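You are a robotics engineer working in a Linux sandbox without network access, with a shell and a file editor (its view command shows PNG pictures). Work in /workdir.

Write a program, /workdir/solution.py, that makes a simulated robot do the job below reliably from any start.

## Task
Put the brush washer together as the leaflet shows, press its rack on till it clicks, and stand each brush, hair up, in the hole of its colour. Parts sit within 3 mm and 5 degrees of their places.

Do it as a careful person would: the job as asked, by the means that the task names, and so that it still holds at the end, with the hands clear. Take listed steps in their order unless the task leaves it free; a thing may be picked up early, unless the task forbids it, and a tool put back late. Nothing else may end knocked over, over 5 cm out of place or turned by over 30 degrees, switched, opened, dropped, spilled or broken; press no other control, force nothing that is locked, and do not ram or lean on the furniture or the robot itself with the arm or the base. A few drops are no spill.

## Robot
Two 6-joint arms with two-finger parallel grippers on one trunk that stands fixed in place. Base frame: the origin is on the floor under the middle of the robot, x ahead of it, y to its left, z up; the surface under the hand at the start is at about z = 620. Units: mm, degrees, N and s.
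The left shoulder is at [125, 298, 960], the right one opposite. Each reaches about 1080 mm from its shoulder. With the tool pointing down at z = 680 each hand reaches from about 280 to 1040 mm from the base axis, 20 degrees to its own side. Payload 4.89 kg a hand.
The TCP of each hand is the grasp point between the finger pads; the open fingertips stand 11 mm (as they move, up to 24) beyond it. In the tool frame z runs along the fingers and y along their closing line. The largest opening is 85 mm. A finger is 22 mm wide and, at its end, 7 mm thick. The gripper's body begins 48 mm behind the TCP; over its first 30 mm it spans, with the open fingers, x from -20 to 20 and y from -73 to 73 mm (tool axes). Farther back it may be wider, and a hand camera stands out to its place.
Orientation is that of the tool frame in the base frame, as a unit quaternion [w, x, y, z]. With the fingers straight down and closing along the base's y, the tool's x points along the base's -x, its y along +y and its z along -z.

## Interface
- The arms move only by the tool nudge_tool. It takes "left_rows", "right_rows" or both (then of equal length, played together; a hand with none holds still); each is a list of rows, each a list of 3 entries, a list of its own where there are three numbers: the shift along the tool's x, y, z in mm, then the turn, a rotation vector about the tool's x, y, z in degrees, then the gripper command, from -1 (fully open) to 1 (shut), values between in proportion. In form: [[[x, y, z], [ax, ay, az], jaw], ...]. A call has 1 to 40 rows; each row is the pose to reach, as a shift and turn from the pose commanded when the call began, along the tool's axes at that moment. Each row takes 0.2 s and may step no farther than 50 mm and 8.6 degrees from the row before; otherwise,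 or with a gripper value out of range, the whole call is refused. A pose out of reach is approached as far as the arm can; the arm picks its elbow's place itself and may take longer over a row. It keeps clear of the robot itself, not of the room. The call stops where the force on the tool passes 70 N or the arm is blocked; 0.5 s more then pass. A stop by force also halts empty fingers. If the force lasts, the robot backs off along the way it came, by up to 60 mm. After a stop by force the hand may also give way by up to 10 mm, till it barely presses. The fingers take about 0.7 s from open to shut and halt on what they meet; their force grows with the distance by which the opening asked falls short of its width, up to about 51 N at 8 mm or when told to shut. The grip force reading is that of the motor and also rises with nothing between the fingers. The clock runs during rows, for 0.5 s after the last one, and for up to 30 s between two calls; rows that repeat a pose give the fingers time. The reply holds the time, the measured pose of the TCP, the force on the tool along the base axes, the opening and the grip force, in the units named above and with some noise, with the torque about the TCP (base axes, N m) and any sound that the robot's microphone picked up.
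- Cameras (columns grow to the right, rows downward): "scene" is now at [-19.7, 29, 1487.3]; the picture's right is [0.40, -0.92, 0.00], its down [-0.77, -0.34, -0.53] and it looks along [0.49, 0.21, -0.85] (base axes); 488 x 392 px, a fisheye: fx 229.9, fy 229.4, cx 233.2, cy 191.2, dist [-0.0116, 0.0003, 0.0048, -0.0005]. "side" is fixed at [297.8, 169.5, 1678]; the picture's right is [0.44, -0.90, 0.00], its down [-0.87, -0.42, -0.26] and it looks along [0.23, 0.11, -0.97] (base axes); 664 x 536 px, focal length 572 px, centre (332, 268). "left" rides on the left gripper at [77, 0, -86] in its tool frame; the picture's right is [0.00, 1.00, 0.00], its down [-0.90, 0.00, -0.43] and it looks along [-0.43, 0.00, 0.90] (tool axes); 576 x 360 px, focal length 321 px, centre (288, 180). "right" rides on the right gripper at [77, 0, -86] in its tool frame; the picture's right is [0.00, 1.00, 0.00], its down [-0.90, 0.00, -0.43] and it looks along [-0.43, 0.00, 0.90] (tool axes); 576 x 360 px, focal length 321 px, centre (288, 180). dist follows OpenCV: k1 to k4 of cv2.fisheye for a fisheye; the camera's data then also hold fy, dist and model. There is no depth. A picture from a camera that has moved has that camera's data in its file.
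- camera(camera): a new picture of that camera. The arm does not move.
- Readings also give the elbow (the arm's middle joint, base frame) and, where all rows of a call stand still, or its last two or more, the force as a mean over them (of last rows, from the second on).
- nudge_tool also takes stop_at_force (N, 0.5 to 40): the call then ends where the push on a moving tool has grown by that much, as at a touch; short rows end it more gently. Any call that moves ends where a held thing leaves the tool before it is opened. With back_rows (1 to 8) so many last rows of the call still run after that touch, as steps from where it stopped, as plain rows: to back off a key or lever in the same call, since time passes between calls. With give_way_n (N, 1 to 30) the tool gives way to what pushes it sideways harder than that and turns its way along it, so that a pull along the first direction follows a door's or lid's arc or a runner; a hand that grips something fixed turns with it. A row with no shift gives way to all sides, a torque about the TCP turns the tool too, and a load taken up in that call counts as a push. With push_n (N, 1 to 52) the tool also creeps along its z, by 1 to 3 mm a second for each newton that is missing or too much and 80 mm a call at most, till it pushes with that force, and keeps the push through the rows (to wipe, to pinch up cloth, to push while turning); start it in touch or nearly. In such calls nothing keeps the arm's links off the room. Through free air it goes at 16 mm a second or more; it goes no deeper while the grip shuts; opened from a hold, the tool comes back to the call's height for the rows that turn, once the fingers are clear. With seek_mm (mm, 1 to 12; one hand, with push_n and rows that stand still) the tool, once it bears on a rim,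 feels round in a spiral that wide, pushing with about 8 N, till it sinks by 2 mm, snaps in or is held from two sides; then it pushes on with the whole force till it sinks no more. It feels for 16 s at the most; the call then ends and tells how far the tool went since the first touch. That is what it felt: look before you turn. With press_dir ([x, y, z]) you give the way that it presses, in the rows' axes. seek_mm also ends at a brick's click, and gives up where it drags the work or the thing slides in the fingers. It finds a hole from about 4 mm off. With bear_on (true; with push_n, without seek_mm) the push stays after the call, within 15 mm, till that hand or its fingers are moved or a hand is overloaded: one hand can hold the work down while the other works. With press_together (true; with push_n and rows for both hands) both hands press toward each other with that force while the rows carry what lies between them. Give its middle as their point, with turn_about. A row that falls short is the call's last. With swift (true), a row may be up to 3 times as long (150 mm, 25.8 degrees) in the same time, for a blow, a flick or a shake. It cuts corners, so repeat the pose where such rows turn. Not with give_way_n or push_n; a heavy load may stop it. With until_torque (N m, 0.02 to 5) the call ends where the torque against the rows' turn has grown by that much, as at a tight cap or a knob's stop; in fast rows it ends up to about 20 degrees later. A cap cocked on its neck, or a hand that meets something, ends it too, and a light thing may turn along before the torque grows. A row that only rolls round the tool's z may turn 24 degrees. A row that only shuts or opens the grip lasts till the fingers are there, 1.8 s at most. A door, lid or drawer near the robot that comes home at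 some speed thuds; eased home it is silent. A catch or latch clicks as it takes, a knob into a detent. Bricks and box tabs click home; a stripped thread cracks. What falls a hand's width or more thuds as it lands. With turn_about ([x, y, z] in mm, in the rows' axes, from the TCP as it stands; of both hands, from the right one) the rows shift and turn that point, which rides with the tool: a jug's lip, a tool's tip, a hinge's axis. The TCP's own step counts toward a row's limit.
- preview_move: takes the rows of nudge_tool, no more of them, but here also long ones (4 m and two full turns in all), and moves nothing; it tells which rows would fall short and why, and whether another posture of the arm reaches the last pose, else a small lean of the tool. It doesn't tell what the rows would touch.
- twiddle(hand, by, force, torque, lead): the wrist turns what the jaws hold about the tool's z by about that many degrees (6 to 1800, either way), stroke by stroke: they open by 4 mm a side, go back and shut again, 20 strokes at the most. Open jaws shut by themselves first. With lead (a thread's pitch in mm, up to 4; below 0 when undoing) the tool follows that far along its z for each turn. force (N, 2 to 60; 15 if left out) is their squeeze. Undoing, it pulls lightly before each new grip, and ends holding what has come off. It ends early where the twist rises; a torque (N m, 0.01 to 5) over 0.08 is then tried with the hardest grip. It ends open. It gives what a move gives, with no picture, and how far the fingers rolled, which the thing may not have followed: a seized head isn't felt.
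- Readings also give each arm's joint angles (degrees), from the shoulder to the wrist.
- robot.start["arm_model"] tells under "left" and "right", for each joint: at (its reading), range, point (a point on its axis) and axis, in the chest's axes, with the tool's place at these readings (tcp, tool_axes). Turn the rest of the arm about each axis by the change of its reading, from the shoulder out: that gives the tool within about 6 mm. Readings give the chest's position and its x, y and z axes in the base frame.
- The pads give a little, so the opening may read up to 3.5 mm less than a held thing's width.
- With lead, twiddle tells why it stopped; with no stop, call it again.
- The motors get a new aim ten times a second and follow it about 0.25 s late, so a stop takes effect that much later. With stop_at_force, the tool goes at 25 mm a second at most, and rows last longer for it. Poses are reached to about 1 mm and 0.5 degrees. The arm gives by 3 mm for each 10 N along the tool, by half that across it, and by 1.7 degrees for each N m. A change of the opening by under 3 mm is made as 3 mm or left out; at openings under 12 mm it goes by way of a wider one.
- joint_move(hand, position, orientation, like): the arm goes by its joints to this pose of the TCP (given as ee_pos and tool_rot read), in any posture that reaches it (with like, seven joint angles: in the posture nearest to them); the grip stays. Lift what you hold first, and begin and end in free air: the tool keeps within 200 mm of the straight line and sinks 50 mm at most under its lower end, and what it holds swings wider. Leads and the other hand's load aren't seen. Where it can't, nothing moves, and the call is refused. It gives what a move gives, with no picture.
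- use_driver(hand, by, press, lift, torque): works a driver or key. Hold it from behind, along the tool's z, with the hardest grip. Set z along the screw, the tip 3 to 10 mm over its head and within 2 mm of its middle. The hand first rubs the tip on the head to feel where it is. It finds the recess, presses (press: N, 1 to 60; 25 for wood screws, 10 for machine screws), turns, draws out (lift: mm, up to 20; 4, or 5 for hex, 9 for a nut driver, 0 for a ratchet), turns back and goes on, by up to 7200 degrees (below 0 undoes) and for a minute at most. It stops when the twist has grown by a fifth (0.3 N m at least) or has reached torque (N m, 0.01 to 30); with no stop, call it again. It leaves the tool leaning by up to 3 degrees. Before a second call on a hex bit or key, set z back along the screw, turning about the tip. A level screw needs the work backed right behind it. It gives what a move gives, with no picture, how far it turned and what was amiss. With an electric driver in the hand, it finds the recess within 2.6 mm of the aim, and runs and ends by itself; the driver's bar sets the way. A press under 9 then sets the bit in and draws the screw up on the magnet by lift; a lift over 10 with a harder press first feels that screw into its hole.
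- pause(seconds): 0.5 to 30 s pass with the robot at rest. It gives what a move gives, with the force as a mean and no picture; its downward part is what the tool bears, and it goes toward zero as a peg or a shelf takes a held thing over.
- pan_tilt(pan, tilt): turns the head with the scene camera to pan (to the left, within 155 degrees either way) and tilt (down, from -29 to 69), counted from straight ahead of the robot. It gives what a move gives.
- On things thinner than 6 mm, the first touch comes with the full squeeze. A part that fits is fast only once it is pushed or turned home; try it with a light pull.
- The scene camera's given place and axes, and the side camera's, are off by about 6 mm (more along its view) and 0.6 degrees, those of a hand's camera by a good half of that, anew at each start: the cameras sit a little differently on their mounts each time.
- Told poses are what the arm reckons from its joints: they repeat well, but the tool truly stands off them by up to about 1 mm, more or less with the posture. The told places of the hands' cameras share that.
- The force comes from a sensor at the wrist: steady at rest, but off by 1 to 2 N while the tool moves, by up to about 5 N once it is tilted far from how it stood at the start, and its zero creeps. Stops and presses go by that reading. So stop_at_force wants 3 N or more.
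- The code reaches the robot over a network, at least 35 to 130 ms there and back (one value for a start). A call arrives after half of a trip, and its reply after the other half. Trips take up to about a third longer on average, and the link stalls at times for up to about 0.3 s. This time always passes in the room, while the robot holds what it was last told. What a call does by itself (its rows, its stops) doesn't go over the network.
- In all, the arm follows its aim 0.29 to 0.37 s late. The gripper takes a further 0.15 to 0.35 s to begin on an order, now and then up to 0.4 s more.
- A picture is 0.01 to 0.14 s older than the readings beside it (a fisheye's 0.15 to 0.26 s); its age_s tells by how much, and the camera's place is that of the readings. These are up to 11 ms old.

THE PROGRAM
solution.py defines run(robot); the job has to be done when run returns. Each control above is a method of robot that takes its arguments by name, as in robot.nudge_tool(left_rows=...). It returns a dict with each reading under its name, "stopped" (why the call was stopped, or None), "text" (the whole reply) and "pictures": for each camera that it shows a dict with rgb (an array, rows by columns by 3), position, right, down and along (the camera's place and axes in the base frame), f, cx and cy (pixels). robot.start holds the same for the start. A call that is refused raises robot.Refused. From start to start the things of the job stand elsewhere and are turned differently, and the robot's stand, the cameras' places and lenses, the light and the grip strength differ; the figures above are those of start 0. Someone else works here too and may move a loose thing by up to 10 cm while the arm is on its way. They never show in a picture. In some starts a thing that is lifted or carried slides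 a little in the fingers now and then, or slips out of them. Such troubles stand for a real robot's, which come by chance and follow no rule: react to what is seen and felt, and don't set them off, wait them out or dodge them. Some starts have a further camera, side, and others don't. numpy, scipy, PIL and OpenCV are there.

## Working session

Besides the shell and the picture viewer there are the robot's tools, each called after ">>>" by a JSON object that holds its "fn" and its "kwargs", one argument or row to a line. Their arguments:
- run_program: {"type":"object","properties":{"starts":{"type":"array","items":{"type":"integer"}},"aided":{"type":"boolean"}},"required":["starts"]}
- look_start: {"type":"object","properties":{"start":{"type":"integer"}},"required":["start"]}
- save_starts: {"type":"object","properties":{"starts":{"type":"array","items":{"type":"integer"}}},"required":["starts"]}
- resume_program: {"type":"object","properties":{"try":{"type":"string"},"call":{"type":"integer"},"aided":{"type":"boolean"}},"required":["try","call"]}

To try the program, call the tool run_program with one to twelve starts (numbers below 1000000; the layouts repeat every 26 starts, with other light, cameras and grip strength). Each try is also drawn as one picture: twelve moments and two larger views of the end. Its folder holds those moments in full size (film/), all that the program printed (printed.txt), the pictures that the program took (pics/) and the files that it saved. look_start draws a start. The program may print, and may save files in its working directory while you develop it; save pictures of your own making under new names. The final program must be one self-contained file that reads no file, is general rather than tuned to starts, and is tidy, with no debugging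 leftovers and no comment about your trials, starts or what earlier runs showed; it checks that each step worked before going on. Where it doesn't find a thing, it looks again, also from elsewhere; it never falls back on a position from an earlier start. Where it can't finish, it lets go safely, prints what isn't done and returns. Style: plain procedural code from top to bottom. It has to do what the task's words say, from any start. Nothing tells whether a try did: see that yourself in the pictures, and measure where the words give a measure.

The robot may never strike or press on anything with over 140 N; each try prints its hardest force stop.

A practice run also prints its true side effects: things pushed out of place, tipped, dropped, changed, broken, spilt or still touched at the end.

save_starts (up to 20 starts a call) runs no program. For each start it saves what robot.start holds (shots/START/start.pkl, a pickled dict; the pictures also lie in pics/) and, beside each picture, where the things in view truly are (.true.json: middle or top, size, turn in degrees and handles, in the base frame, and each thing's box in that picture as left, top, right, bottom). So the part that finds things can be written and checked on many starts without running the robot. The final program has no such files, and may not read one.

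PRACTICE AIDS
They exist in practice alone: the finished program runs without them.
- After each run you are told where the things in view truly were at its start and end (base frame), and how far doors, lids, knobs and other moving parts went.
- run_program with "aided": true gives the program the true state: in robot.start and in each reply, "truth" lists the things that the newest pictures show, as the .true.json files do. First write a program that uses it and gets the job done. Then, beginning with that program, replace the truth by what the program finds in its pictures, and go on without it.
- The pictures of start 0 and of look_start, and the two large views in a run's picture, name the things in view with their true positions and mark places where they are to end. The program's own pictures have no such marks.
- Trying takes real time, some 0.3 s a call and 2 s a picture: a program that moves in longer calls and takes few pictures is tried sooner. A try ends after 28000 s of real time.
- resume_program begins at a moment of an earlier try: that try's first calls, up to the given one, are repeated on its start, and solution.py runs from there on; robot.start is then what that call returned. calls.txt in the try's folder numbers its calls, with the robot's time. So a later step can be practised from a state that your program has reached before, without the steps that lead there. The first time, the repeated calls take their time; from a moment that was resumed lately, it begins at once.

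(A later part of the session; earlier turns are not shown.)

```bash
cd /workdir; cat dev/p2_arm.py
```

```text
from p1_base import *
# ---------------------------------------------------------------- the arms as a model

UPPER_ARM, FOREARM, SIDEWAYS, WRIST, HAND_LENGTH = 425, 392, 134, 100, 242
JOINT_RANGE = np.array([[-165, -90, 12, -60, 25, -170], [165, 107, 158, 266, 155, 170]])
PARKING = np.array([[-25, -15, 120, 105, 90, -25], [-25, 48, 60, 108, 90, -25], [-88, 10, 110, 120, 90, -88],
                    [0, -32, 140, 108, 90, 0], [-160, -58, 18, -40, 90, -160]], float)
MIRRORS = {'right': np.eye(4), 'left': np.diag([1.0, -1, 1, 1])}
DOWN = turn(y=180)
OPEN = 85
SAG = 20   # room that is left under a load, in case it slides in the fingers


def rod(a, b, radius):
    """A row of overlapping balls, each as x, y, z, radius."""
    count = int(np.ceil(np.linalg.norm(np.subtract(a, b)) / radius)) + 1
    return np.c_[np.linspace(a, b, count), np.full(count, radius)]


def carry(T, balls):
    return np.c_[apply(T, balls[:, :3]), balls[:, 3]]


LINKS = [np.r_[rod((0, 0, -130), (0, 0, 20), 72), rod((0, 40, 0), (0, 158, 0), 66)],
         np.r_[rod((0, 138, 70), (0, 138, 400), 58), rod((0, 30, 425), (0, 150, 425), 66)],
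         np.r_[rod((0, 7, 40), (0, 7, 330), 46), rod((0, -10, 392), (0, 30, 392), 68),
               [(x, -22, z, 32) for x in (-21, 21) for z in (-21, 21)]],
         rod((-15, 134, 0), (60, 134, 0), 50),
         rod((0, 0, 20), (0, 0, -70), 48)]
FOOT = np.array([[0, 0, -160, 110]])   # the robot keeps a forearm this far from the foot of its arm


def fingertip(opening):
    """How far the fingertips stand beyond the TCP."""
    return np.sqrt(57.5 ** 2 - (opening / 2 - 5.5) ** 2) - 33


@lru_cache(None)
def hand_balls(opening):
    """The gripper and its camera, in the tool's frame."""
    h, tip = opening / 2, fingertip(opening)
    knuckle = (h + 25.7, tip - 51)
    finger = [rod((x, h + 3.75, tip - 3.75), (x, h + 3.75, tip - 34), 3.75)[::2] for x in (-7.3, 0, 7.3)]
    finger += [[[x, h + y, tip - 0.5, 0.5] for x in (-10, 10) for y in (0.5, 6.5)],
               rod((0, h + 7, tip - 15), (0, h + 12, tip - 40), 7)]
    finger += [rod((x, h + 7.7, tip - 44), (x, 13, -77), 8) for x in (-12, 12)]
    finger += [rod((0, h + 12, tip - 46), (0, *knuckle), 11),
               rod((0, *knuckle), (0, 55 + opening / 12, -63 - opening / 3.5), 13)]
    finger = np.concatenate(finger)
    body = [rod((0, -25, -69), (0, 25, -69), 22), rod((0, 0, -112), (0, 0, -140), 44),
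            [[82, 0, -97, 36], [50, 0, -125, 22]]]
    return np.concatenate([finger, finger * [1, -1, 1, 1], *body])


@lru_cache(None)
def part_balls(name):
    """Balls over the surface of a part."""
    points = [np.array(list(itertools.product(*[np.linspace(lo, hi, int((hi - lo) / 12) + 2) for lo, hi in b.T])))
              for b in SHAPES[name]]
    points = np.concatenate(points)
    points = points[np.unique(np.round(points / 10), axis=0, return_index=True)[1]]
    return np.c_[points, np.full(len(points), 2.0)]


def chain(hand, q):
    """The frames of the arm's links, and the tool's pose. The left arm is the mirror image of the right one."""
    frames = [state.shoulders[hand] @ MIRRORS[hand] @ turn(z=q[0])]
    for step in (turn(y=q[1]), shift(z=UPPER_ARM) @ turn(y=q[2]), shift(z=FOREARM) @ turn(y=-q[3]),
                 shift(WRIST, SIDEWAYS, 0) @ turn(x=90 - q[4])):
        frames.append(frames[-1] @ step)
    return frames, frames[-1] @ shift(z=-HAND_LENGTH) @ turn(z=-q[5]) @ DOWN @ MIRRORS[hand]


def reaches_backward(q):
    """Whether an arm has its wrist behind its shoulder."""
    return UPPER_ARM * np.sin(np.radians(q[1])) + FOREARM * np.sin(np.radians(q[1] + q[2])) < 0


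def solve(hand, T):
    """The joint angles for a tool pose in the arm's present posture, or None."""
    T = MIRRORS[hand] @ inv(state.shoulders[hand]) @ T @ MIRRORS[hand]
    along = T[:3, 2]
    wrist = T[:3, 3] - HAND_LENGTH * along
    radius = np.hypot(wrist[0], wrist[1])
    if radius < SIDEWAYS + 25:
        return None
    aside = np.arcsin(SIDEWAYS / radius)
    swing = np.arctan2(wrist[1], wrist[0]) - (np.pi - aside if state.backward[hand] else aside)
    out, side = np.array([np.cos(swing), np.sin(swing), 0]), np.array([-np.sin(swing), np.cos(swing), 0])
    pitch = np.arctan2(-along @ out, -along[2])
    link = np.cos(pitch) * out - [0, 0, np.sin(pitch)]
    reach = wrist - WRIST * link
    r, z = reach @ out, reach[2]
    bend = (r * r + z * z - UPPER_ARM ** 2 - FOREARM ** 2) / (2 * UPPER_ARM * FOREARM)
    if abs(bend) >= 1:
        return None
    elbow = np.arccos(bend)
    lift = np.arctan2(r, z) - np.arctan2(FOREARM * np.sin(elbow), UPPER_ARM + FOREARM * bend)
    q = np.degrees([swing, lift, elbow, lift + elbow - pitch, np.arccos(np.clip(along @ side, -1, 1)),
                    np.arctan2(link @ T[:3, 1], -link @ T[:3, 0])])
    low, high = state.ranges[hand]
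    q = (q - low) % 360 + low
    return q if (q <= high).all() else None


def arm_balls(hand, q, opening, load=None):
    """Balls over each link, over the hand, and over its load (a part's name and its pose in the tool's frame)."""
    frames, T = chain(hand, q)
    groups = [carry(F, link) for F, link in zip(frames, LINKS)] + [carry(T, hand_balls(round(opening)))]
    return groups + [carry(shift(z=-sag) @ T @ load[1], part_balls(load[0])) for sag in (0, SAG) if load]


def arm_now(hand, loaded=True):
    return np.concatenate(arm_balls(hand, joints(hand), width(hand), state.held[hand] if loaded else None))


# ---------------------------------------------------------------- keeping clear

def leaflet_solids():
    """The leaflet stands like a tent. Until it has been seen, a wider one stands in for it."""
    known = state.leaflet is not None
    T = state.leaflet if known else state.board @ shift(275, 0, -BOARD_THICKNESS)
    half = LEAFLET_WIDTH / 2 + (8 if known else 130)
    lean = np.degrees(np.arctan2(LEAFLET_DEPTH / 2, LEAFLET_HEIGHT))
    slope = np.hypot(LEAFLET_DEPTH / 2, LEAFLET_HEIGHT)
    return [(T @ shift(x=-LEAFLET_DEPTH / 2) @ turn(y=lean), np.array([box(-5, 40, -half, half, 0, slope + 5)])),
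            (T, np.array([box(-20, LEAFLET_DEPTH / 2, -half, half, 0, LEAFLET_HEIGHT - 40)]))]


def surroundings(without=(), more=None):
    """All that the arm has to keep clear of, as boxes. Parts that are being looked for may stand anywhere."""
    places = {name: T for name, T in {**state.places, **(more or {})}.items() if name not in without}
    solids = [(state.board, BOARD), (state.board, ROOM), (state.board @ LAMP_PLACE, LAMP), (state.chest, TRUNK)]
    solids += leaflet_solids() + [(T, SHAPES[name]) for name, T in places.items()]
    if state.searching:
        solids.append((state.board, np.array([box(-210, 250, -500, 500, 0, 90)])))
    frames = np.array([inv(T @ shift(*b.mean(0))) for T, boxes in solids for b in boxes])
    halves = np.concatenate([(boxes[:, 1] - boxes[:, 0]) / 2 for _, boxes in solids])
    return frames[:, :3].reshape(-1, 4).T, halves


def inset(point, top):
    """How far a point lies inside the edges of the board or of the table, seen from above."""
    place = apply(inv(state.board), point)[:2]
    return min(*place - top[0, :2], *top[1, :2] - place)


def gap_to_things(balls, world):
    frames, halves = world
    outside = np.abs((balls[:, :3] @ frames[:3] + frames[3]).reshape(len(balls), -1, 3)) - halves
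    beyond = np.maximum(outside, 0)
    distance = np.sqrt(np.einsum('ijk,ijk->ij', beyond, beyond).min(1))
    inside = distance == 0
    distance[inside] = outside[inside].max(2).min(1)
    return (distance - balls[:, 3]).min()


def gap_between(a, b):
    squares = (a[:, :3] ** 2).sum(1)[:, None] + (b[:, :3] ** 2).sum(1) - 2 * a[:, :3] @ b[:, :3].T
    return (np.sqrt(np.maximum(squares, 0)) - a[:, 3:] - b[:, 3]).min()


def clearance(hand, q, opening, load, world, neighbour):
    """The least gap from the arm to the things, to itself and to the balls of the other arm."""
    if q is None:
        return -np.inf
    base, upper, fore, *outer = arm_balls(hand, q, opening, load)
    tip = np.concatenate(outer)
    moving = np.concatenate([upper[2:], fore, tip])
    return min(gap_to_things(moving, world), gap_between(moving, neighbour),
               gap_between(fore, carry(state.shoulders[hand], FOOT)), gap_between(tip, np.r_[base, upper[:-2]]) - 16,
               gap_between(np.concatenate(outer[2:]), fore) + 20)


def joint_line(hand, a, b, step):
    """Joint angles along the straight line from a to b, close enough for the tool to move by about a step."""
    probes = [chain(hand, q)[1] for q in np.linspace(a, b, 7)]
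    longest = max(max(d / step, angle / (step / 6)) for d, angle in map(apart, probes, probes[1:]))
    return np.linspace(a, b, int(np.ceil(max(6 * longest, np.abs(b - a).max() / 8))) + 2)[1:]


def ways(hand, a, b):
    """Lists of corners that a way from a to b may take: straight, over the top, swung inward, by chance."""
    yield [a, b]
    A, B = chain(hand, a)[1], chain(hand, b)[1]
    for rise, back in ((50, 0), (110, 0), (0, 70), (180, 0), (100, 70), (260, 0)):
        above = [solve(hand, shift(z=max(min(A[2, 3], B[2, 3]) + rise - T[2, 3], rise / 3)) @ T @ shift(z=-back))
                 for T in (A, B)]
        if any(q is not None for q in above):
            yield [a, *(q for q in above if q is not None), b]
    for swing in (15, 25, 40):
        yield [a, np.r_[swing, a[1:]], np.r_[swing, b[1:]], b]
    for spread in np.linspace(5, 60, 600):
        count = state.random.integers(1, 3)
        via = a + np.sort(state.random.uniform(0, 1, (count, 1)), axis=0) * (b - a)
        via += state.random.normal(0, spread, (count, 6)) * [0.5, 0.5, 0.6, 1, 0.5, 1]
        yield [a, *np.clip(via, *state.ranges[hand]), b]


def find_way(hand, goal):
    """A clear way to these joint angles, as its corners, or None. It may be tight only near its ends.

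    If it can, it keeps a load low and well over the table.
    """
    start, load = joints(hand), state.held[hand]
    scene = (width(hand), load, surroundings(), arm_now(other(hand)))
    ends = [(chain(hand, q)[1], clearance(hand, q, *scene) - 2) for q in (start, goal)]

    def risk(T):
        place = centre(load[0], T @ load[1])
        return np.array([max(-inset(place, TABLE), -150), max(place[2] - TABLE_TOP, 150) / 3])

    def is_clear(q):
        T = chain(hand, q)[1]
        if load and (risk(T) > np.maximum(*(risk(end) for end, _ in ends)) + leeway).any():
            return False
        need = min([22] + [gap + 0.1 * np.linalg.norm(T[:3, 3] - end[:3, 3]) for end, gap in ends])
        same = q if np.abs(q - start).max() < 10 else solve(hand, T)
        return same is not None and np.abs(same - q).max() < 1 and clearance(hand, q, *scene) >= need

    for leeway in (25, 70, np.inf) if load else [np.inf]:
        for way in ways(hand, start, goal):
            if all(map(is_clear, way[1:-1])):
                line = np.concatenate([joint_line(hand, a, b, 20) for a, b in zip(way, way[1:])])
                if all(map(is_clear, state.random.permutation(line))):
                    log('way', hand, len(way), leeway) if load else None #DEV
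                    return way
    return None


def choose_home(hand):
    """Finds where an arm can wait. One that cannot get its elbow forward past the lamp keeps it back."""
    if joints(hand)[1] < -10 and not find_way(hand, PARKING[1]):
        state.ranges[hand][1, 1] = 0
    world, far = surroundings(), np.array([[0, 0, -1e4, 0]])
    for q in PARKING:
        away = apart(chain(hand, q)[1], state.board)[0]
        if away > 450 and clearance(hand, q, OPEN, None, world, far) > 30 and find_way(hand, q):
            state.homes[hand], state.parked[hand] = q, np.concatenate(arm_balls(hand, q, OPEN))
            return


# ---------------------------------------------------------------- moving

def tool(hand):
    w, x, y, z = state.reading[hand + '_tool_rot']
    T = shift(*state.reading[hand + '_ee_pos'])
    T[:3, :3] = Rotation.from_quat([x, y, z, w]).as_matrix()
    return T


def joints(hand):
    return np.delete(np.array(state.reading[hand + '_joint angles'], float), 2)


def width(hand):
    return float(np.clip(state.reading[hand + '_width'], 0, OPEN))


def force(hand):
    return np.array(state.reading[hand + '_wrist_force'], float)


def note(reading):
    """Takes in a new reading, and notices a click or the loss of a part."""
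    state.reading = reading
    state.clicked |= bool(re.search('heard:.*(click|snap)', reading['text']))
    for hand, load in state.held.items():
        if load and (width(hand) < 0.4 * state.spans[hand] or 'left the tool' in (reading['stopped'] or '')):
            state.held[hand], state.aim[hand] = None, tool(hand)
            state.last_seen[load[0]] = centre(load[0], tool(hand) @ load[1])
            raise Trouble(f'the {load[0]} slipped out of the fingers')


def rest(seconds=0.5):
    note(state.robot.pause(seconds=seconds))


def nudge(hand, poses, **options):
    """One call that takes the tool through these poses. Gives why it stopped early, or None."""
    jaw = 1 - 2 * state.opening[hand] / OPEN
    steps = [twist(inv(state.aim[hand]) @ T).tolist() for T in poses]
    reading = state.robot.nudge_tool(**{hand + '_rows': [[d[:3], d[3:], jaw] for d in steps]}, **options)
    state.reading = reading; log('nudge', hand, len(poses), options, 'off', *np.round(apart(poses[-1], tool(hand)), 1), force(hand), width(hand), joints(hand).round(), remarks()) #DEV
    note(reading)
    distance, angle = apart(poses[-1], tool(hand))
    unloaded = np.linalg.norm(force(hand)) < 5
    lost = reading['stopped'] or 'push_n' in options or unloaded and (distance > 1.8 or angle > 0.8)
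    state.aim[hand] = tool(hand) if lost else poses[-1] @ pose(0.3 * twist(inv(poses[-1]) @ tool(hand)))
    return reading['stopped']


def follow(hand, poses, **options):
    """Takes the tool through any number of poses. Gives why it stopped early, or None."""
    while poses:
        count = len(list(itertools.takewhile(lambda T: apart(state.aim[hand], T)[1] < 110, poses[:40])))
        stopped = nudge(hand, poses[:count], **options)
        poses = poses[count:]
        if stopped or poses and apart(state.aim[hand], poses[0])[1] > 8:
            return stopped or 'it fell short'
    return None


def line(A, B, step):
    d = twist(inv(A) @ B)
    count = int(np.ceil(max(np.linalg.norm(d[:3]) / step, np.linalg.norm(d[3:]) / 5, 1)))
    return [A @ pose(d * k / count) for k in range(1, count + 1)]


def move(hand, T, step=12, **options):
    """Moves the tool in a straight line. Gives why it stopped early, or None."""
    return follow(hand, line(state.aim[hand], T, step), **options)


def set_fingers(hand, opening):
    if opening != state.opening[hand]:
        state.opening[hand] = opening
        nudge(hand, [state.aim[hand]] * 3)


def travel(hand, T):
    """Takes the tool to a pose by a clear way. False if there is none, or if the arm fell short."""
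    goal = solve(hand, T)
    way = None if goal is None else find_way(hand, goal)
    if way is None:
        log('no way', hand, goal) #DEV
        return False
    poses = line(state.aim[hand], chain(hand, way[0])[1], 30)
    for a, b in zip(way, way[1:]):
        for q in joint_line(hand, a, b, 26 if state.held[hand] else 36):
            U = chain(hand, q)[1]
            poses += line(poses[-1], U, 14 if U[2, 3] < state.board[2, 3] + 130 else 45)
        poses.append(poses[-1])
    stopped = follow(hand, poses)
    if stopped:
        raise Trouble(f'the {hand} arm was stopped on its way: {stopped}')
    distance, angle = apart(tool(hand), T)
    return distance < 6 and angle < 3


def rise(hand):
    """Draws a hand that is low up and away: a loaded one straight up, an empty one back along its fingers first."""
    load = state.held[hand]
    lowest = arm_balls(hand, joints(hand), width(hand), load)[-1][:, 2].min()
    height = state.board[2, 3] + (70 if load else 130) - lowest
    if height > 0:
        back = state.aim[hand] @ shift(z=0 if load else -25)
        poses = line(state.aim[hand], back, 5) + line(back, shift(z=height) @ back, 5)
        scene = (width(hand), None, surroundings(), arm_now(other(hand)))
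        least = min(clearance(hand, joints(hand), *scene), 5) - 2
        poses = list(itertools.takewhile(lambda T: clearance(hand, solve(hand, T), *scene) > least, poses))
        follow(hand, poses, stop_at_force=25)


def is_home(hand):
    return np.abs(joints(hand) - state.homes[hand]).max() < 5


def go_home(hand):
    if not is_home(hand) and not travel(hand, chain(hand, state.homes[hand])[1]):
        raise Trouble(f'the {hand} arm found no way back')
```

```bash
cd /workdir; cat dev/p1_base.py; cat dev/p0_dev.py; cat dev/off.py; cat dev/build.sh dev/lg.sh
```

```text
"""Assembles the brush washer and stands the brushes in its rack.

Poses are 4 x 4 matrices in mm. The frames of the board and of the basin have their origin on the board under the
basin's middle, x toward the rack's socket, y to the left and z up. A part's frame has its origin in the middle of its
underside, x along its length, y through its thickness and z up as it is to stand.
"""
import heapq
import itertools
import re
from functools import lru_cache
from types import SimpleNamespace

import cv2
import numpy as np
from numpy.linalg import inv
from scipy.spatial.transform import Rotation

HANDS = ('left', 'right')
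state = SimpleNamespace()


class Trouble(Exception):
    """A step did not work."""


# ---------------------------------------------------------------- poses

def pose(d):
    """A pose from six numbers: a shift and a rotation vector in degrees."""
    T = np.eye(4)
    T[:3, :3] = cv2.Rodrigues(np.radians(np.asarray(d[3:], float)))[0]
    T[:3, 3] = d[:3]
    return T


def twist(T):
    """The six numbers of a pose."""
    return np.r_[T[:3, 3], np.degrees(Rotation.from_matrix(T[:3, :3]).as_rotvec())]


def shift(x=0, y=0, z=0):
    T = np.eye(4)
    T[:3, 3] = x, y, z
    return T


def turn(x=0, y=0, z=0):
    return pose((0, 0, 0, x, y, z))


def apply(T, points):
    return np.asarray(points, float) @ T[:3, :3].T + T[:3, 3]


def apart(A, B):
    """The distance and the angle between two poses."""
    d = twist(inv(A) @ B)
    return np.linalg.norm(d[:3]), np.linalg.norm(d[3:])


def unit(v):
    return v / np.maximum(np.linalg.norm(v, axis=-1, keepdims=True), 1e-9)


def level(T):
    """The upright pose with the same place and heading."""
    return shift(*T[:3, 3]) @ turn(z=np.degrees(np.arctan2(T[1, 0], T[0, 0])))


def unrolled(T):
    """The pose rolled about its z so that its y is level."""
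    return T @ turn(z=np.degrees(np.arctan2(-T[2, 1], -T[2, 0])))


def other(hand):
    return HANDS[1 - HANDS.index(hand)]


# ---------------------------------------------------------------- shapes

def box(x0, x1, y0, y1, z0, z1):
    return np.sort(np.array([[x0, y0, z0], [x1, y1, z1]], float), axis=0)


def lattice(boxes, count=2):
    """Points spread evenly through each box: its corners, unless more are asked for."""
    shares = np.array(list(itertools.product(np.linspace(0, 1, count), repeat=3)))
    return boxes[:, :1] + shares * (boxes[:, 1:] - boxes[:, :1])


def basin_boxes():
    back, front, rim, floor, wall = 45.3, -104.5, 70, 5.2, 3.55
    middle = (back + front) / 2
    boxes = [box(front, back, -105, 105, 0, floor), box(back, 105.6, -80, 80, 0, 6.8),
             box(back, 65.9, -80, 80, 6.8, 13.8), box(101.5, 105.6, -80, 80, 6.8, 13.8)]
    for s in (-1, 1):
        boxes += [box(front + wall, back - wall, s * 105, s * (105 - wall), floor, rim),
                  box(65.9, 101.5, s * 76, s * 80, 6.8, 13.8),
                  box(middle + s * 2.6, middle + s * 6.4, wall - 105, wall - 100, floor, rim)]
    for x, s in ((front, 1), (back, -1)):
        inner = x + s * wall
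        boxes += [box(x, inner, -105, 40.2, floor, rim), box(x, inner, 49.8, 105, floor, rim),
                  box(x, inner, 40.2, 49.8, floor, 59)]
        boxes += [box(inner, inner + s * 5, t * 2.6, t * 6.4, floor, rim) for t in (-1, 1)]
    return boxes


def long_divider_boxes():
    boxes = [box(-70.3, 70.3, -1.9, 1.9, 0, 64.8)]
    for s in (-1, 1):
        boxes += [box(s * 20.2, s * 49.8, -1.9, 1.9, 64.8, 81), box(s * 2.6, s * 6.3, -1.9, -6.9, 0, 64.8)]
    return boxes


def comb_boxes():
    boxes = [box(-82.9, 82.9, -3.85, 3.85, 0, 16), box(-30, 30, -3.85, 3.85, 16, 30)]
    for s in (-1, 1):
        boxes += [box(s * 37.7, s * 49.9, -3.85, 3.85, 16, 30), box(s * 54.1, s * 82.9, -3.85, 3.85, 16, 30)]
        boxes += [box(s * 76.2, s * 82.9, t * 3.85, t * 7.8, 0, 7.4) for t in (-1, 1)]
    return boxes


def board_boxes():
    """The board, the table under it, the rails of the brushes and the blocks that hold parts upright."""
    boxes = [box(-165, 165, -440, 440, -9, 0), box(-210, 510, -500, 500, -629, -9)]
    boxes += [box(x - 3, x + 3, -342, -196, 0, 21) for x in (-79, 3)]
    for x, span in ((80, 50), (-5, 30), (-108, 55)):
        boxes += [box(x - 12, x + 12, y - 8, y + 8, 0, 15) for y in (240 - span, 240 + span)]
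    return boxes


RINGS = {'red': -52.0, 'yellow': 0.0, 'green': 52.0}
BRUSHES = {colour + ' brush': x for colour, x in RINGS.items()}
RACK_TOP, HOLE_FLOOR = 62, 8
HANDLE = np.array([[0, 2.9], [49, 4.2], [99, 5.3], [141, 5.3]])   # place along it, radius
SHAPES = {name: np.array(boxes) for name, boxes in {
    'basin': basin_boxes(),
    'long divider': long_divider_boxes(),
    'short divider': [box(-48.6, 48.6, -1.9, 1.9, 0, 64.8), box(-14.8, 14.8, -1.9, 1.9, 64.8, 81)],
    'scrub plate': [box(-69.7, 69.7, -45.8, 45.8, 0, 3.9), box(-13.9, 13.9, 23.6, 29.2, 3.9, 82)],
    'comb': comb_boxes(),
    'rack': [box(-75, 75, -16.85, 16.85, 0, RACK_TOP)],
    **{name: [box(-4, 4, -4, 4, 0, 40), box(-5.4, 5.4, -5.4, 5.4, 40, 143), box(-4, 4, -4, 4, 143, 195)]
       for name in BRUSHES},
}.items()}
COLOURS = {'basin': 'grey', 'long divider': 'blue', 'short divider': 'blue', 'scrub plate': 'teal', 'comb': 'grey',
           'rack': 'grey', **{name: name.split()[0] for name in BRUSHES}}
SEATS = {'long divider': shift(-29.6, 0, 5), 'short divider': shift(-29.6, -51.6, 5) @ turn(z=90),
         'scrub plate': shift(-29.6, 53.9, 5), 'comb': shift(-29.6, 45, 59), 'rack': shift(83.7, 0, 6.8) @ turn(z=-90)}
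UPRIGHT, ON_END, FLAT = [np.eye(4)], [turn(y=90), turn(y=-90)], [turn(x=90), turn(x=-90)]
RESTS = {'basin': UPRIGHT, 'long divider': UPRIGHT + FLAT, 'short divider': UPRIGHT + FLAT[:1],
         'scrub plate': UPRIGHT + [turn(x=-102), turn(x=132)], 'comb': UPRIGHT + [turn(x=100)] + ON_END[:1],
         'rack': UPRIGHT + FLAT[:1] + ON_END[:1], **dict.fromkeys(BRUSHES, ON_END[:1])}   # how a part can rest
STEPS = list(SEATS) + list(BRUSHES)
REVERSIBLE = ('short divider', 'comb')

BOARD = np.array(board_boxes())
TABLE = BOARD[1]
TABLE_TOP, BOARD_THICKNESS, RAIL_HEIGHT = 620, 9, 15
ROOM = np.array([box(520, 700, -1500, 1100, -629, 2000), box(-1500, 700, 890, 1100, -629, 2000),
                 box(-1500, -400, -1500, -780, -629, 230)])   # two walls and a workbench
LAMP, LAMP_PLACE = np.array([box(-175, 175, -7, 97, -122, 122)]), shift(-476, 376, 870) @ turn(z=-8) @ turn(x=4)
TRUNK = np.array([box(-120, 170, -555, 555, -230, -160), box(-125, -35, -45, 45, -160, 450),
                  box(-140, 40, -90, 90, 450, 640)])
LEAFLET_WIDTH, LEAFLET_DEPTH, LEAFLET_HEIGHT = 420, 193, 265


def middle(name):
    return (SHAPES[name].min((0, 1)) + SHAPES[name].max((0, 1))) / 2


def centre(name, T):
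    return apply(T, middle(name))


def circle(place, radius, count=10):
    """A level circle as short straight pieces."""
    a = np.linspace(0, 2 * np.pi, count + 1)
    rim = place + radius / np.cos(np.pi / count) ** 0.8 * np.c_[np.cos(a), np.sin(a), 0 * a]
    return np.stack([rim[:-1], rim[1:]], 1)


@lru_cache(None)
def creases(name):
    """The edges of a part, as short pieces given by their two ends."""
    boxes, found, axes = SHAPES[name], {}, np.eye(3)
    quadrants = 0.02 * np.array(list(itertools.product((-1, 1), repeat=2)))
    longest = 16 if name == 'basin' else 10
    for b, a in itertools.product(boxes, range(3)):
        u, v = (a + 1) % 3, (a + 2) % 3
        cuts = np.unique(np.clip(boxes[:, :, a], b[0, a], b[1, a]))
        for cu, cv in itertools.product(b[:, u], b[:, v]):
            foot = cu * axes[u] + cv * axes[v]
            stretches = foot + np.outer((cuts[1:] + cuts[:-1]) / 2, axes[a])
            probes = (stretches[:, None] + quadrants @ axes[[u, v]])[:, :, None]
            filled = ((probes > boxes[:, 0]) & (probes < boxes[:, 1])).all(-1).any(-1).sum(-1)
            for is_edge, run in itertools.groupby(range(len(stretches)), lambda i: filled[i] % 2):
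                run = list(run)
                low, high = cuts[run[0]], cuts[run[-1] + 1]
                ends = foot + np.outer(np.linspace(low, high, int(np.ceil((high - low) / longest)) + 1), axes[a])
                if is_edge:
                    found.update({tuple(np.round(p + q, 2)): (p, q) for p, q in zip(ends, ends[1:])})
    pieces = np.array(list(found.values()))
    if name == 'rack':
        pieces = np.concatenate([pieces] + [circle([x, 0, RACK_TOP + 0.05], 12.25) for x in RINGS.values()])
    return pieces


def edges(name, eye):
    """The edges that a part shows to a point in its frame. A brush shows its handle, whose butt counts three times."""
    if name not in BRUSHES:
        return creases(name)
    z = np.linspace(0, HANDLE[-1, 0], 15)
    axis, radius, near = np.outer(z, [0, 0, 1]), np.interp(z, *HANDLE.T)[:, None], unit(eye * [1, 1, 0])
    sides = np.stack([axis + s * radius * np.cross(near, [0, 0, 1]) for s in (-1, 1)], 1)
    butt, neck = sides[0] + 0.6 * radius[0] * near * np.sign(eye[2]), sides[-1] + 0.9 * radius[-1] * near
    return np.concatenate([np.stack([sides[:-1], sides[1:]], 2).reshape(-1, 2, 3), [butt, butt, butt, neck]])


@lru_cache(None)
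def lumps(name):
    """The convex pieces of a part that have its colour, as points."""
    if name not in BRUSHES:
        return lattice(SHAPES[name])
    rims = [circle([0, 0, z], radius)[:, 0] for z, radius in HANDLE]
    return np.array([np.r_[a, b] for a, b in zip(rims, rims[1:])])


def resting(name, attitude):
    """The pose of a part that is turned like this and rests with its middle over the origin."""
    T = attitude @ shift(*-middle(name))
    return shift(z=-apply(T, lattice(SHAPES[name]))[..., 2].min()) @ T
import time as _time
DEV = {'n': 0, 't0': _time.time(), 'pics': True, 'dir': '.'}
def log(*a):
    import numpy as np
    def f(x):
        if isinstance(x, np.ndarray): return np.array2string(np.round(x, 2), max_line_width=200, suppress_small=True)
        if isinstance(x, float): return '%.2f' % x
        return str(x)
    with open(DEV['dir'] + '/log.txt', 'a') as o:
        o.write('%6.1f c%d ' % (state.reading.get('clock', 0), DEV.get('calls', 0)) + ' '.join(map(f, a)) + '\n')
def remarks():
    keys = ('clock', 'left_', 'right_', 'chest', 'head', 'left joints allow', 'right joints allow')
    return ' | '.join(l for l in state.reading['text'].split('\n') if l.strip() and not l.startswith(keys))
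def overlay(name, T, view, s=1.5):
    im = cv2.resize((255 * (np.clip(view.rgb[:, :, ::-1], 0, 255) / 255.) ** .7).astype(np.uint8), None, fx=s, fy=s, interpolation=cv2.INTER_CUBIC)
    C = eye(view)
    pieces = apply(T, edges(name, apply(inv(T), C[:3, 3])))
    ok = in_sight(pieces.mean(1), C[:3, 3], screens(name), view.arms) & (apply(inv(C), pieces)[..., 2].min(1) > 20)
    if name not in BRUSHES: ok &= in_sight(pieces.mean(1), C[:3, 3], [(T, SHAPES[name])], slack=0)
    for p, q in project(view, pieces[ok]):
        p, q = p * .75 + q * .25, p * .25 + q * .75
        cv2.line(im, tuple((((p + .5) * s - .5) * 16).astype(int).tolist()), tuple((((q + .5) * s - .5) * 16).astype(int).tolist()), (255, 0, 255), 1, cv2.LINE_AA, 4)
    return cv2.rotate(im, cv2.ROTATE_180)
def show(name, T, views, share, weight, x):
    DEV['n'] += 1
    log('  fit', DEV['n'], name, len(views), 'share', float(share), 'w', round(weight), 'x', x[:6], 'at', twist(T), *(['mount', x[6:12]] if abs(x[6]) > .01 else []))
    if DEV['pics']:
        cv2.imwrite(DEV['dir'] + '/f%03d.jpg' % DEV['n'], np.concatenate([overlay(name, T, v) for v in views[-2:]], 1), [1, 85])
class counted:
    def __init__(self, robot): self.r = robot
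    def __getattr__(self, k):
        v = getattr(self.r, k)
        if k in ('start', 'Refused'): return v
        def call(**kw):
            DEV['calls'] = DEV.get('calls', 0) + 1
            out = v(**kw)
            if k == 'camera' and DEV['pics']:
                import pickle
                pic = out['pictures'][kw['camera']]
                keep = {a: b for a, b in vars(state).items() if a != 'robot'}
                keep['reading'] = {a: b for a, b in state.reading.items() if a != 'pictures'}
                pickle.dump((kw['camera'], pic, keep), open('c%03d.pkl' % DEV['calls'], 'wb'))
                log('snap', kw['camera'], 'cpu', _time.process_time())
            return out
        return call
"""offline harness: from off import *"""
import sys,os,pickle,json,glob,time,subprocess
sys.path.insert(0,'/workdir/dev'); sys.path.insert(0,'/tmp')
subprocess.run(['/workdir/dev/build.sh','dev','p5_job.py','/tmp/sol.py'],stdout=subprocess.DEVNULL)
from sol import *
import sol
from mont import mont
np.set_printoptions(precision=2,suppress=True,linewidth=200)
os.makedirs('/tmp/off',exist_ok=True); DEV['dir']='/tmp/off'
for f in glob.glob('/tmp/off/*'): os.remove(f)
def boot(s):
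    d=pickle.load(open(f'/workdir/shots/{s}/start.pkl','rb'))
    begin(SimpleNamespace(start=d))
    return d
def truth(s):
    o={}
    for k in (s%26,s):
        for f in glob.glob(f'/workdir/shots/{k}/pics/*.true.json'):
            for t in json.load(open(f))['things']: o[t['name']]=t
    return o
def load(f):
    d=pickle.load(open(f,'rb')); state.reading=d['r']
    h=min(HANDS,key=lambda h:np.linalg.norm(np.array(d['r'][h+'_ee_pos'])-d['pic']['position']))
    return view_of(h,d['pic'])
ALL=list(range(26))+list(range(1001,1021))
def true_board(s):
    t=truth(s)
    if 'brush basin' in t: b=t['brush basin']; return shift(*b['centre'][:2],629)@turn(z=b['yaw']+90)
    b=t['stippling brush']; return shift(*b['centre'][:2],629)@turn(z=b['yaw']+90)@shift(33,209,0)
TRUE={'basin':'brush basin','comb':'wiper comb','rack':'brush rack','red brush':'flat wash brush','yellow brush':'stippling brush','green brush':'pointed brush'}
def recall(run,c):
    cam,pic,keep=pickle.load(open(f'/workdir/runs/{run}/c{c:03d}.pkl','rb'))
    vars(state).update(keep); return view_of(cam,pic)
PAL={'grey':(200,200,200),'wood':(120,160,200),'red':(0,0,255),'yellow':(0,255,255),'blue':(255,0,0),'teal':(128,128,0),'green':(0,255,0)}
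def masks(v):
    im=sum(v.colour[k][...,None]*np.uint8(c) for k,c in PAL.items()); im[v.robot>0]//=2
    return np.concatenate([cv2.rotate(np.uint8(255*(np.clip(v.rgb[:,:,::-1],0,255)/255)**.7),1),cv2.rotate(im,1)],1)
#!/bin/bash
# usage: build.sh dev|final [job file] [out]
cd /workdir/dev
job=${2:-p5_job.py}; out=${3:-/workdir/solution.py}
if [ "$1" = final ]; then
  cat p1_base.py p2_arm.py p3_see.py p4_look.py $job | sed -E 's/^from p[0-9]_[a-z]+ import \*$/\n/' | grep -v '#DEV' > $out
else
  cat p1_base.py p0_dev.py p2_arm.py p3_see.py p4_look.py $job | sed -E 's/^from p[0-9]_[a-z]+ import \*$/\n/' > $out
fi
python3 -m py_compile $out && wc -l $out
#!/bin/bash
# usage: lg.sh run from [count]
grep -v "  fit \|snap [lrs]\|look \|spot \[\]" /workdir/runs/$1/log.txt | sed -n "/$2/,\$p" | grep -v "nudge.* {} .*[0-9.]\] $" | sed -E "s/\[ *-?[0-9]+\. +-?[0-9]+\. +-?[0-9]+\. +-?[0-9]+\. +-?[0-9]+\. +-?[0-9]+\.\] //; s/\{'stop_at_force': ([0-9]+)\}/F\1/; s/'press_dir': \[[^]]*\]//; s/ \(right hand\)| \(left hand\)//; s/: the force on the tool changed by as much as was asked.*//; s/ +/ /g" | cut -c1-${4:-200} | head -${3:-60}
```

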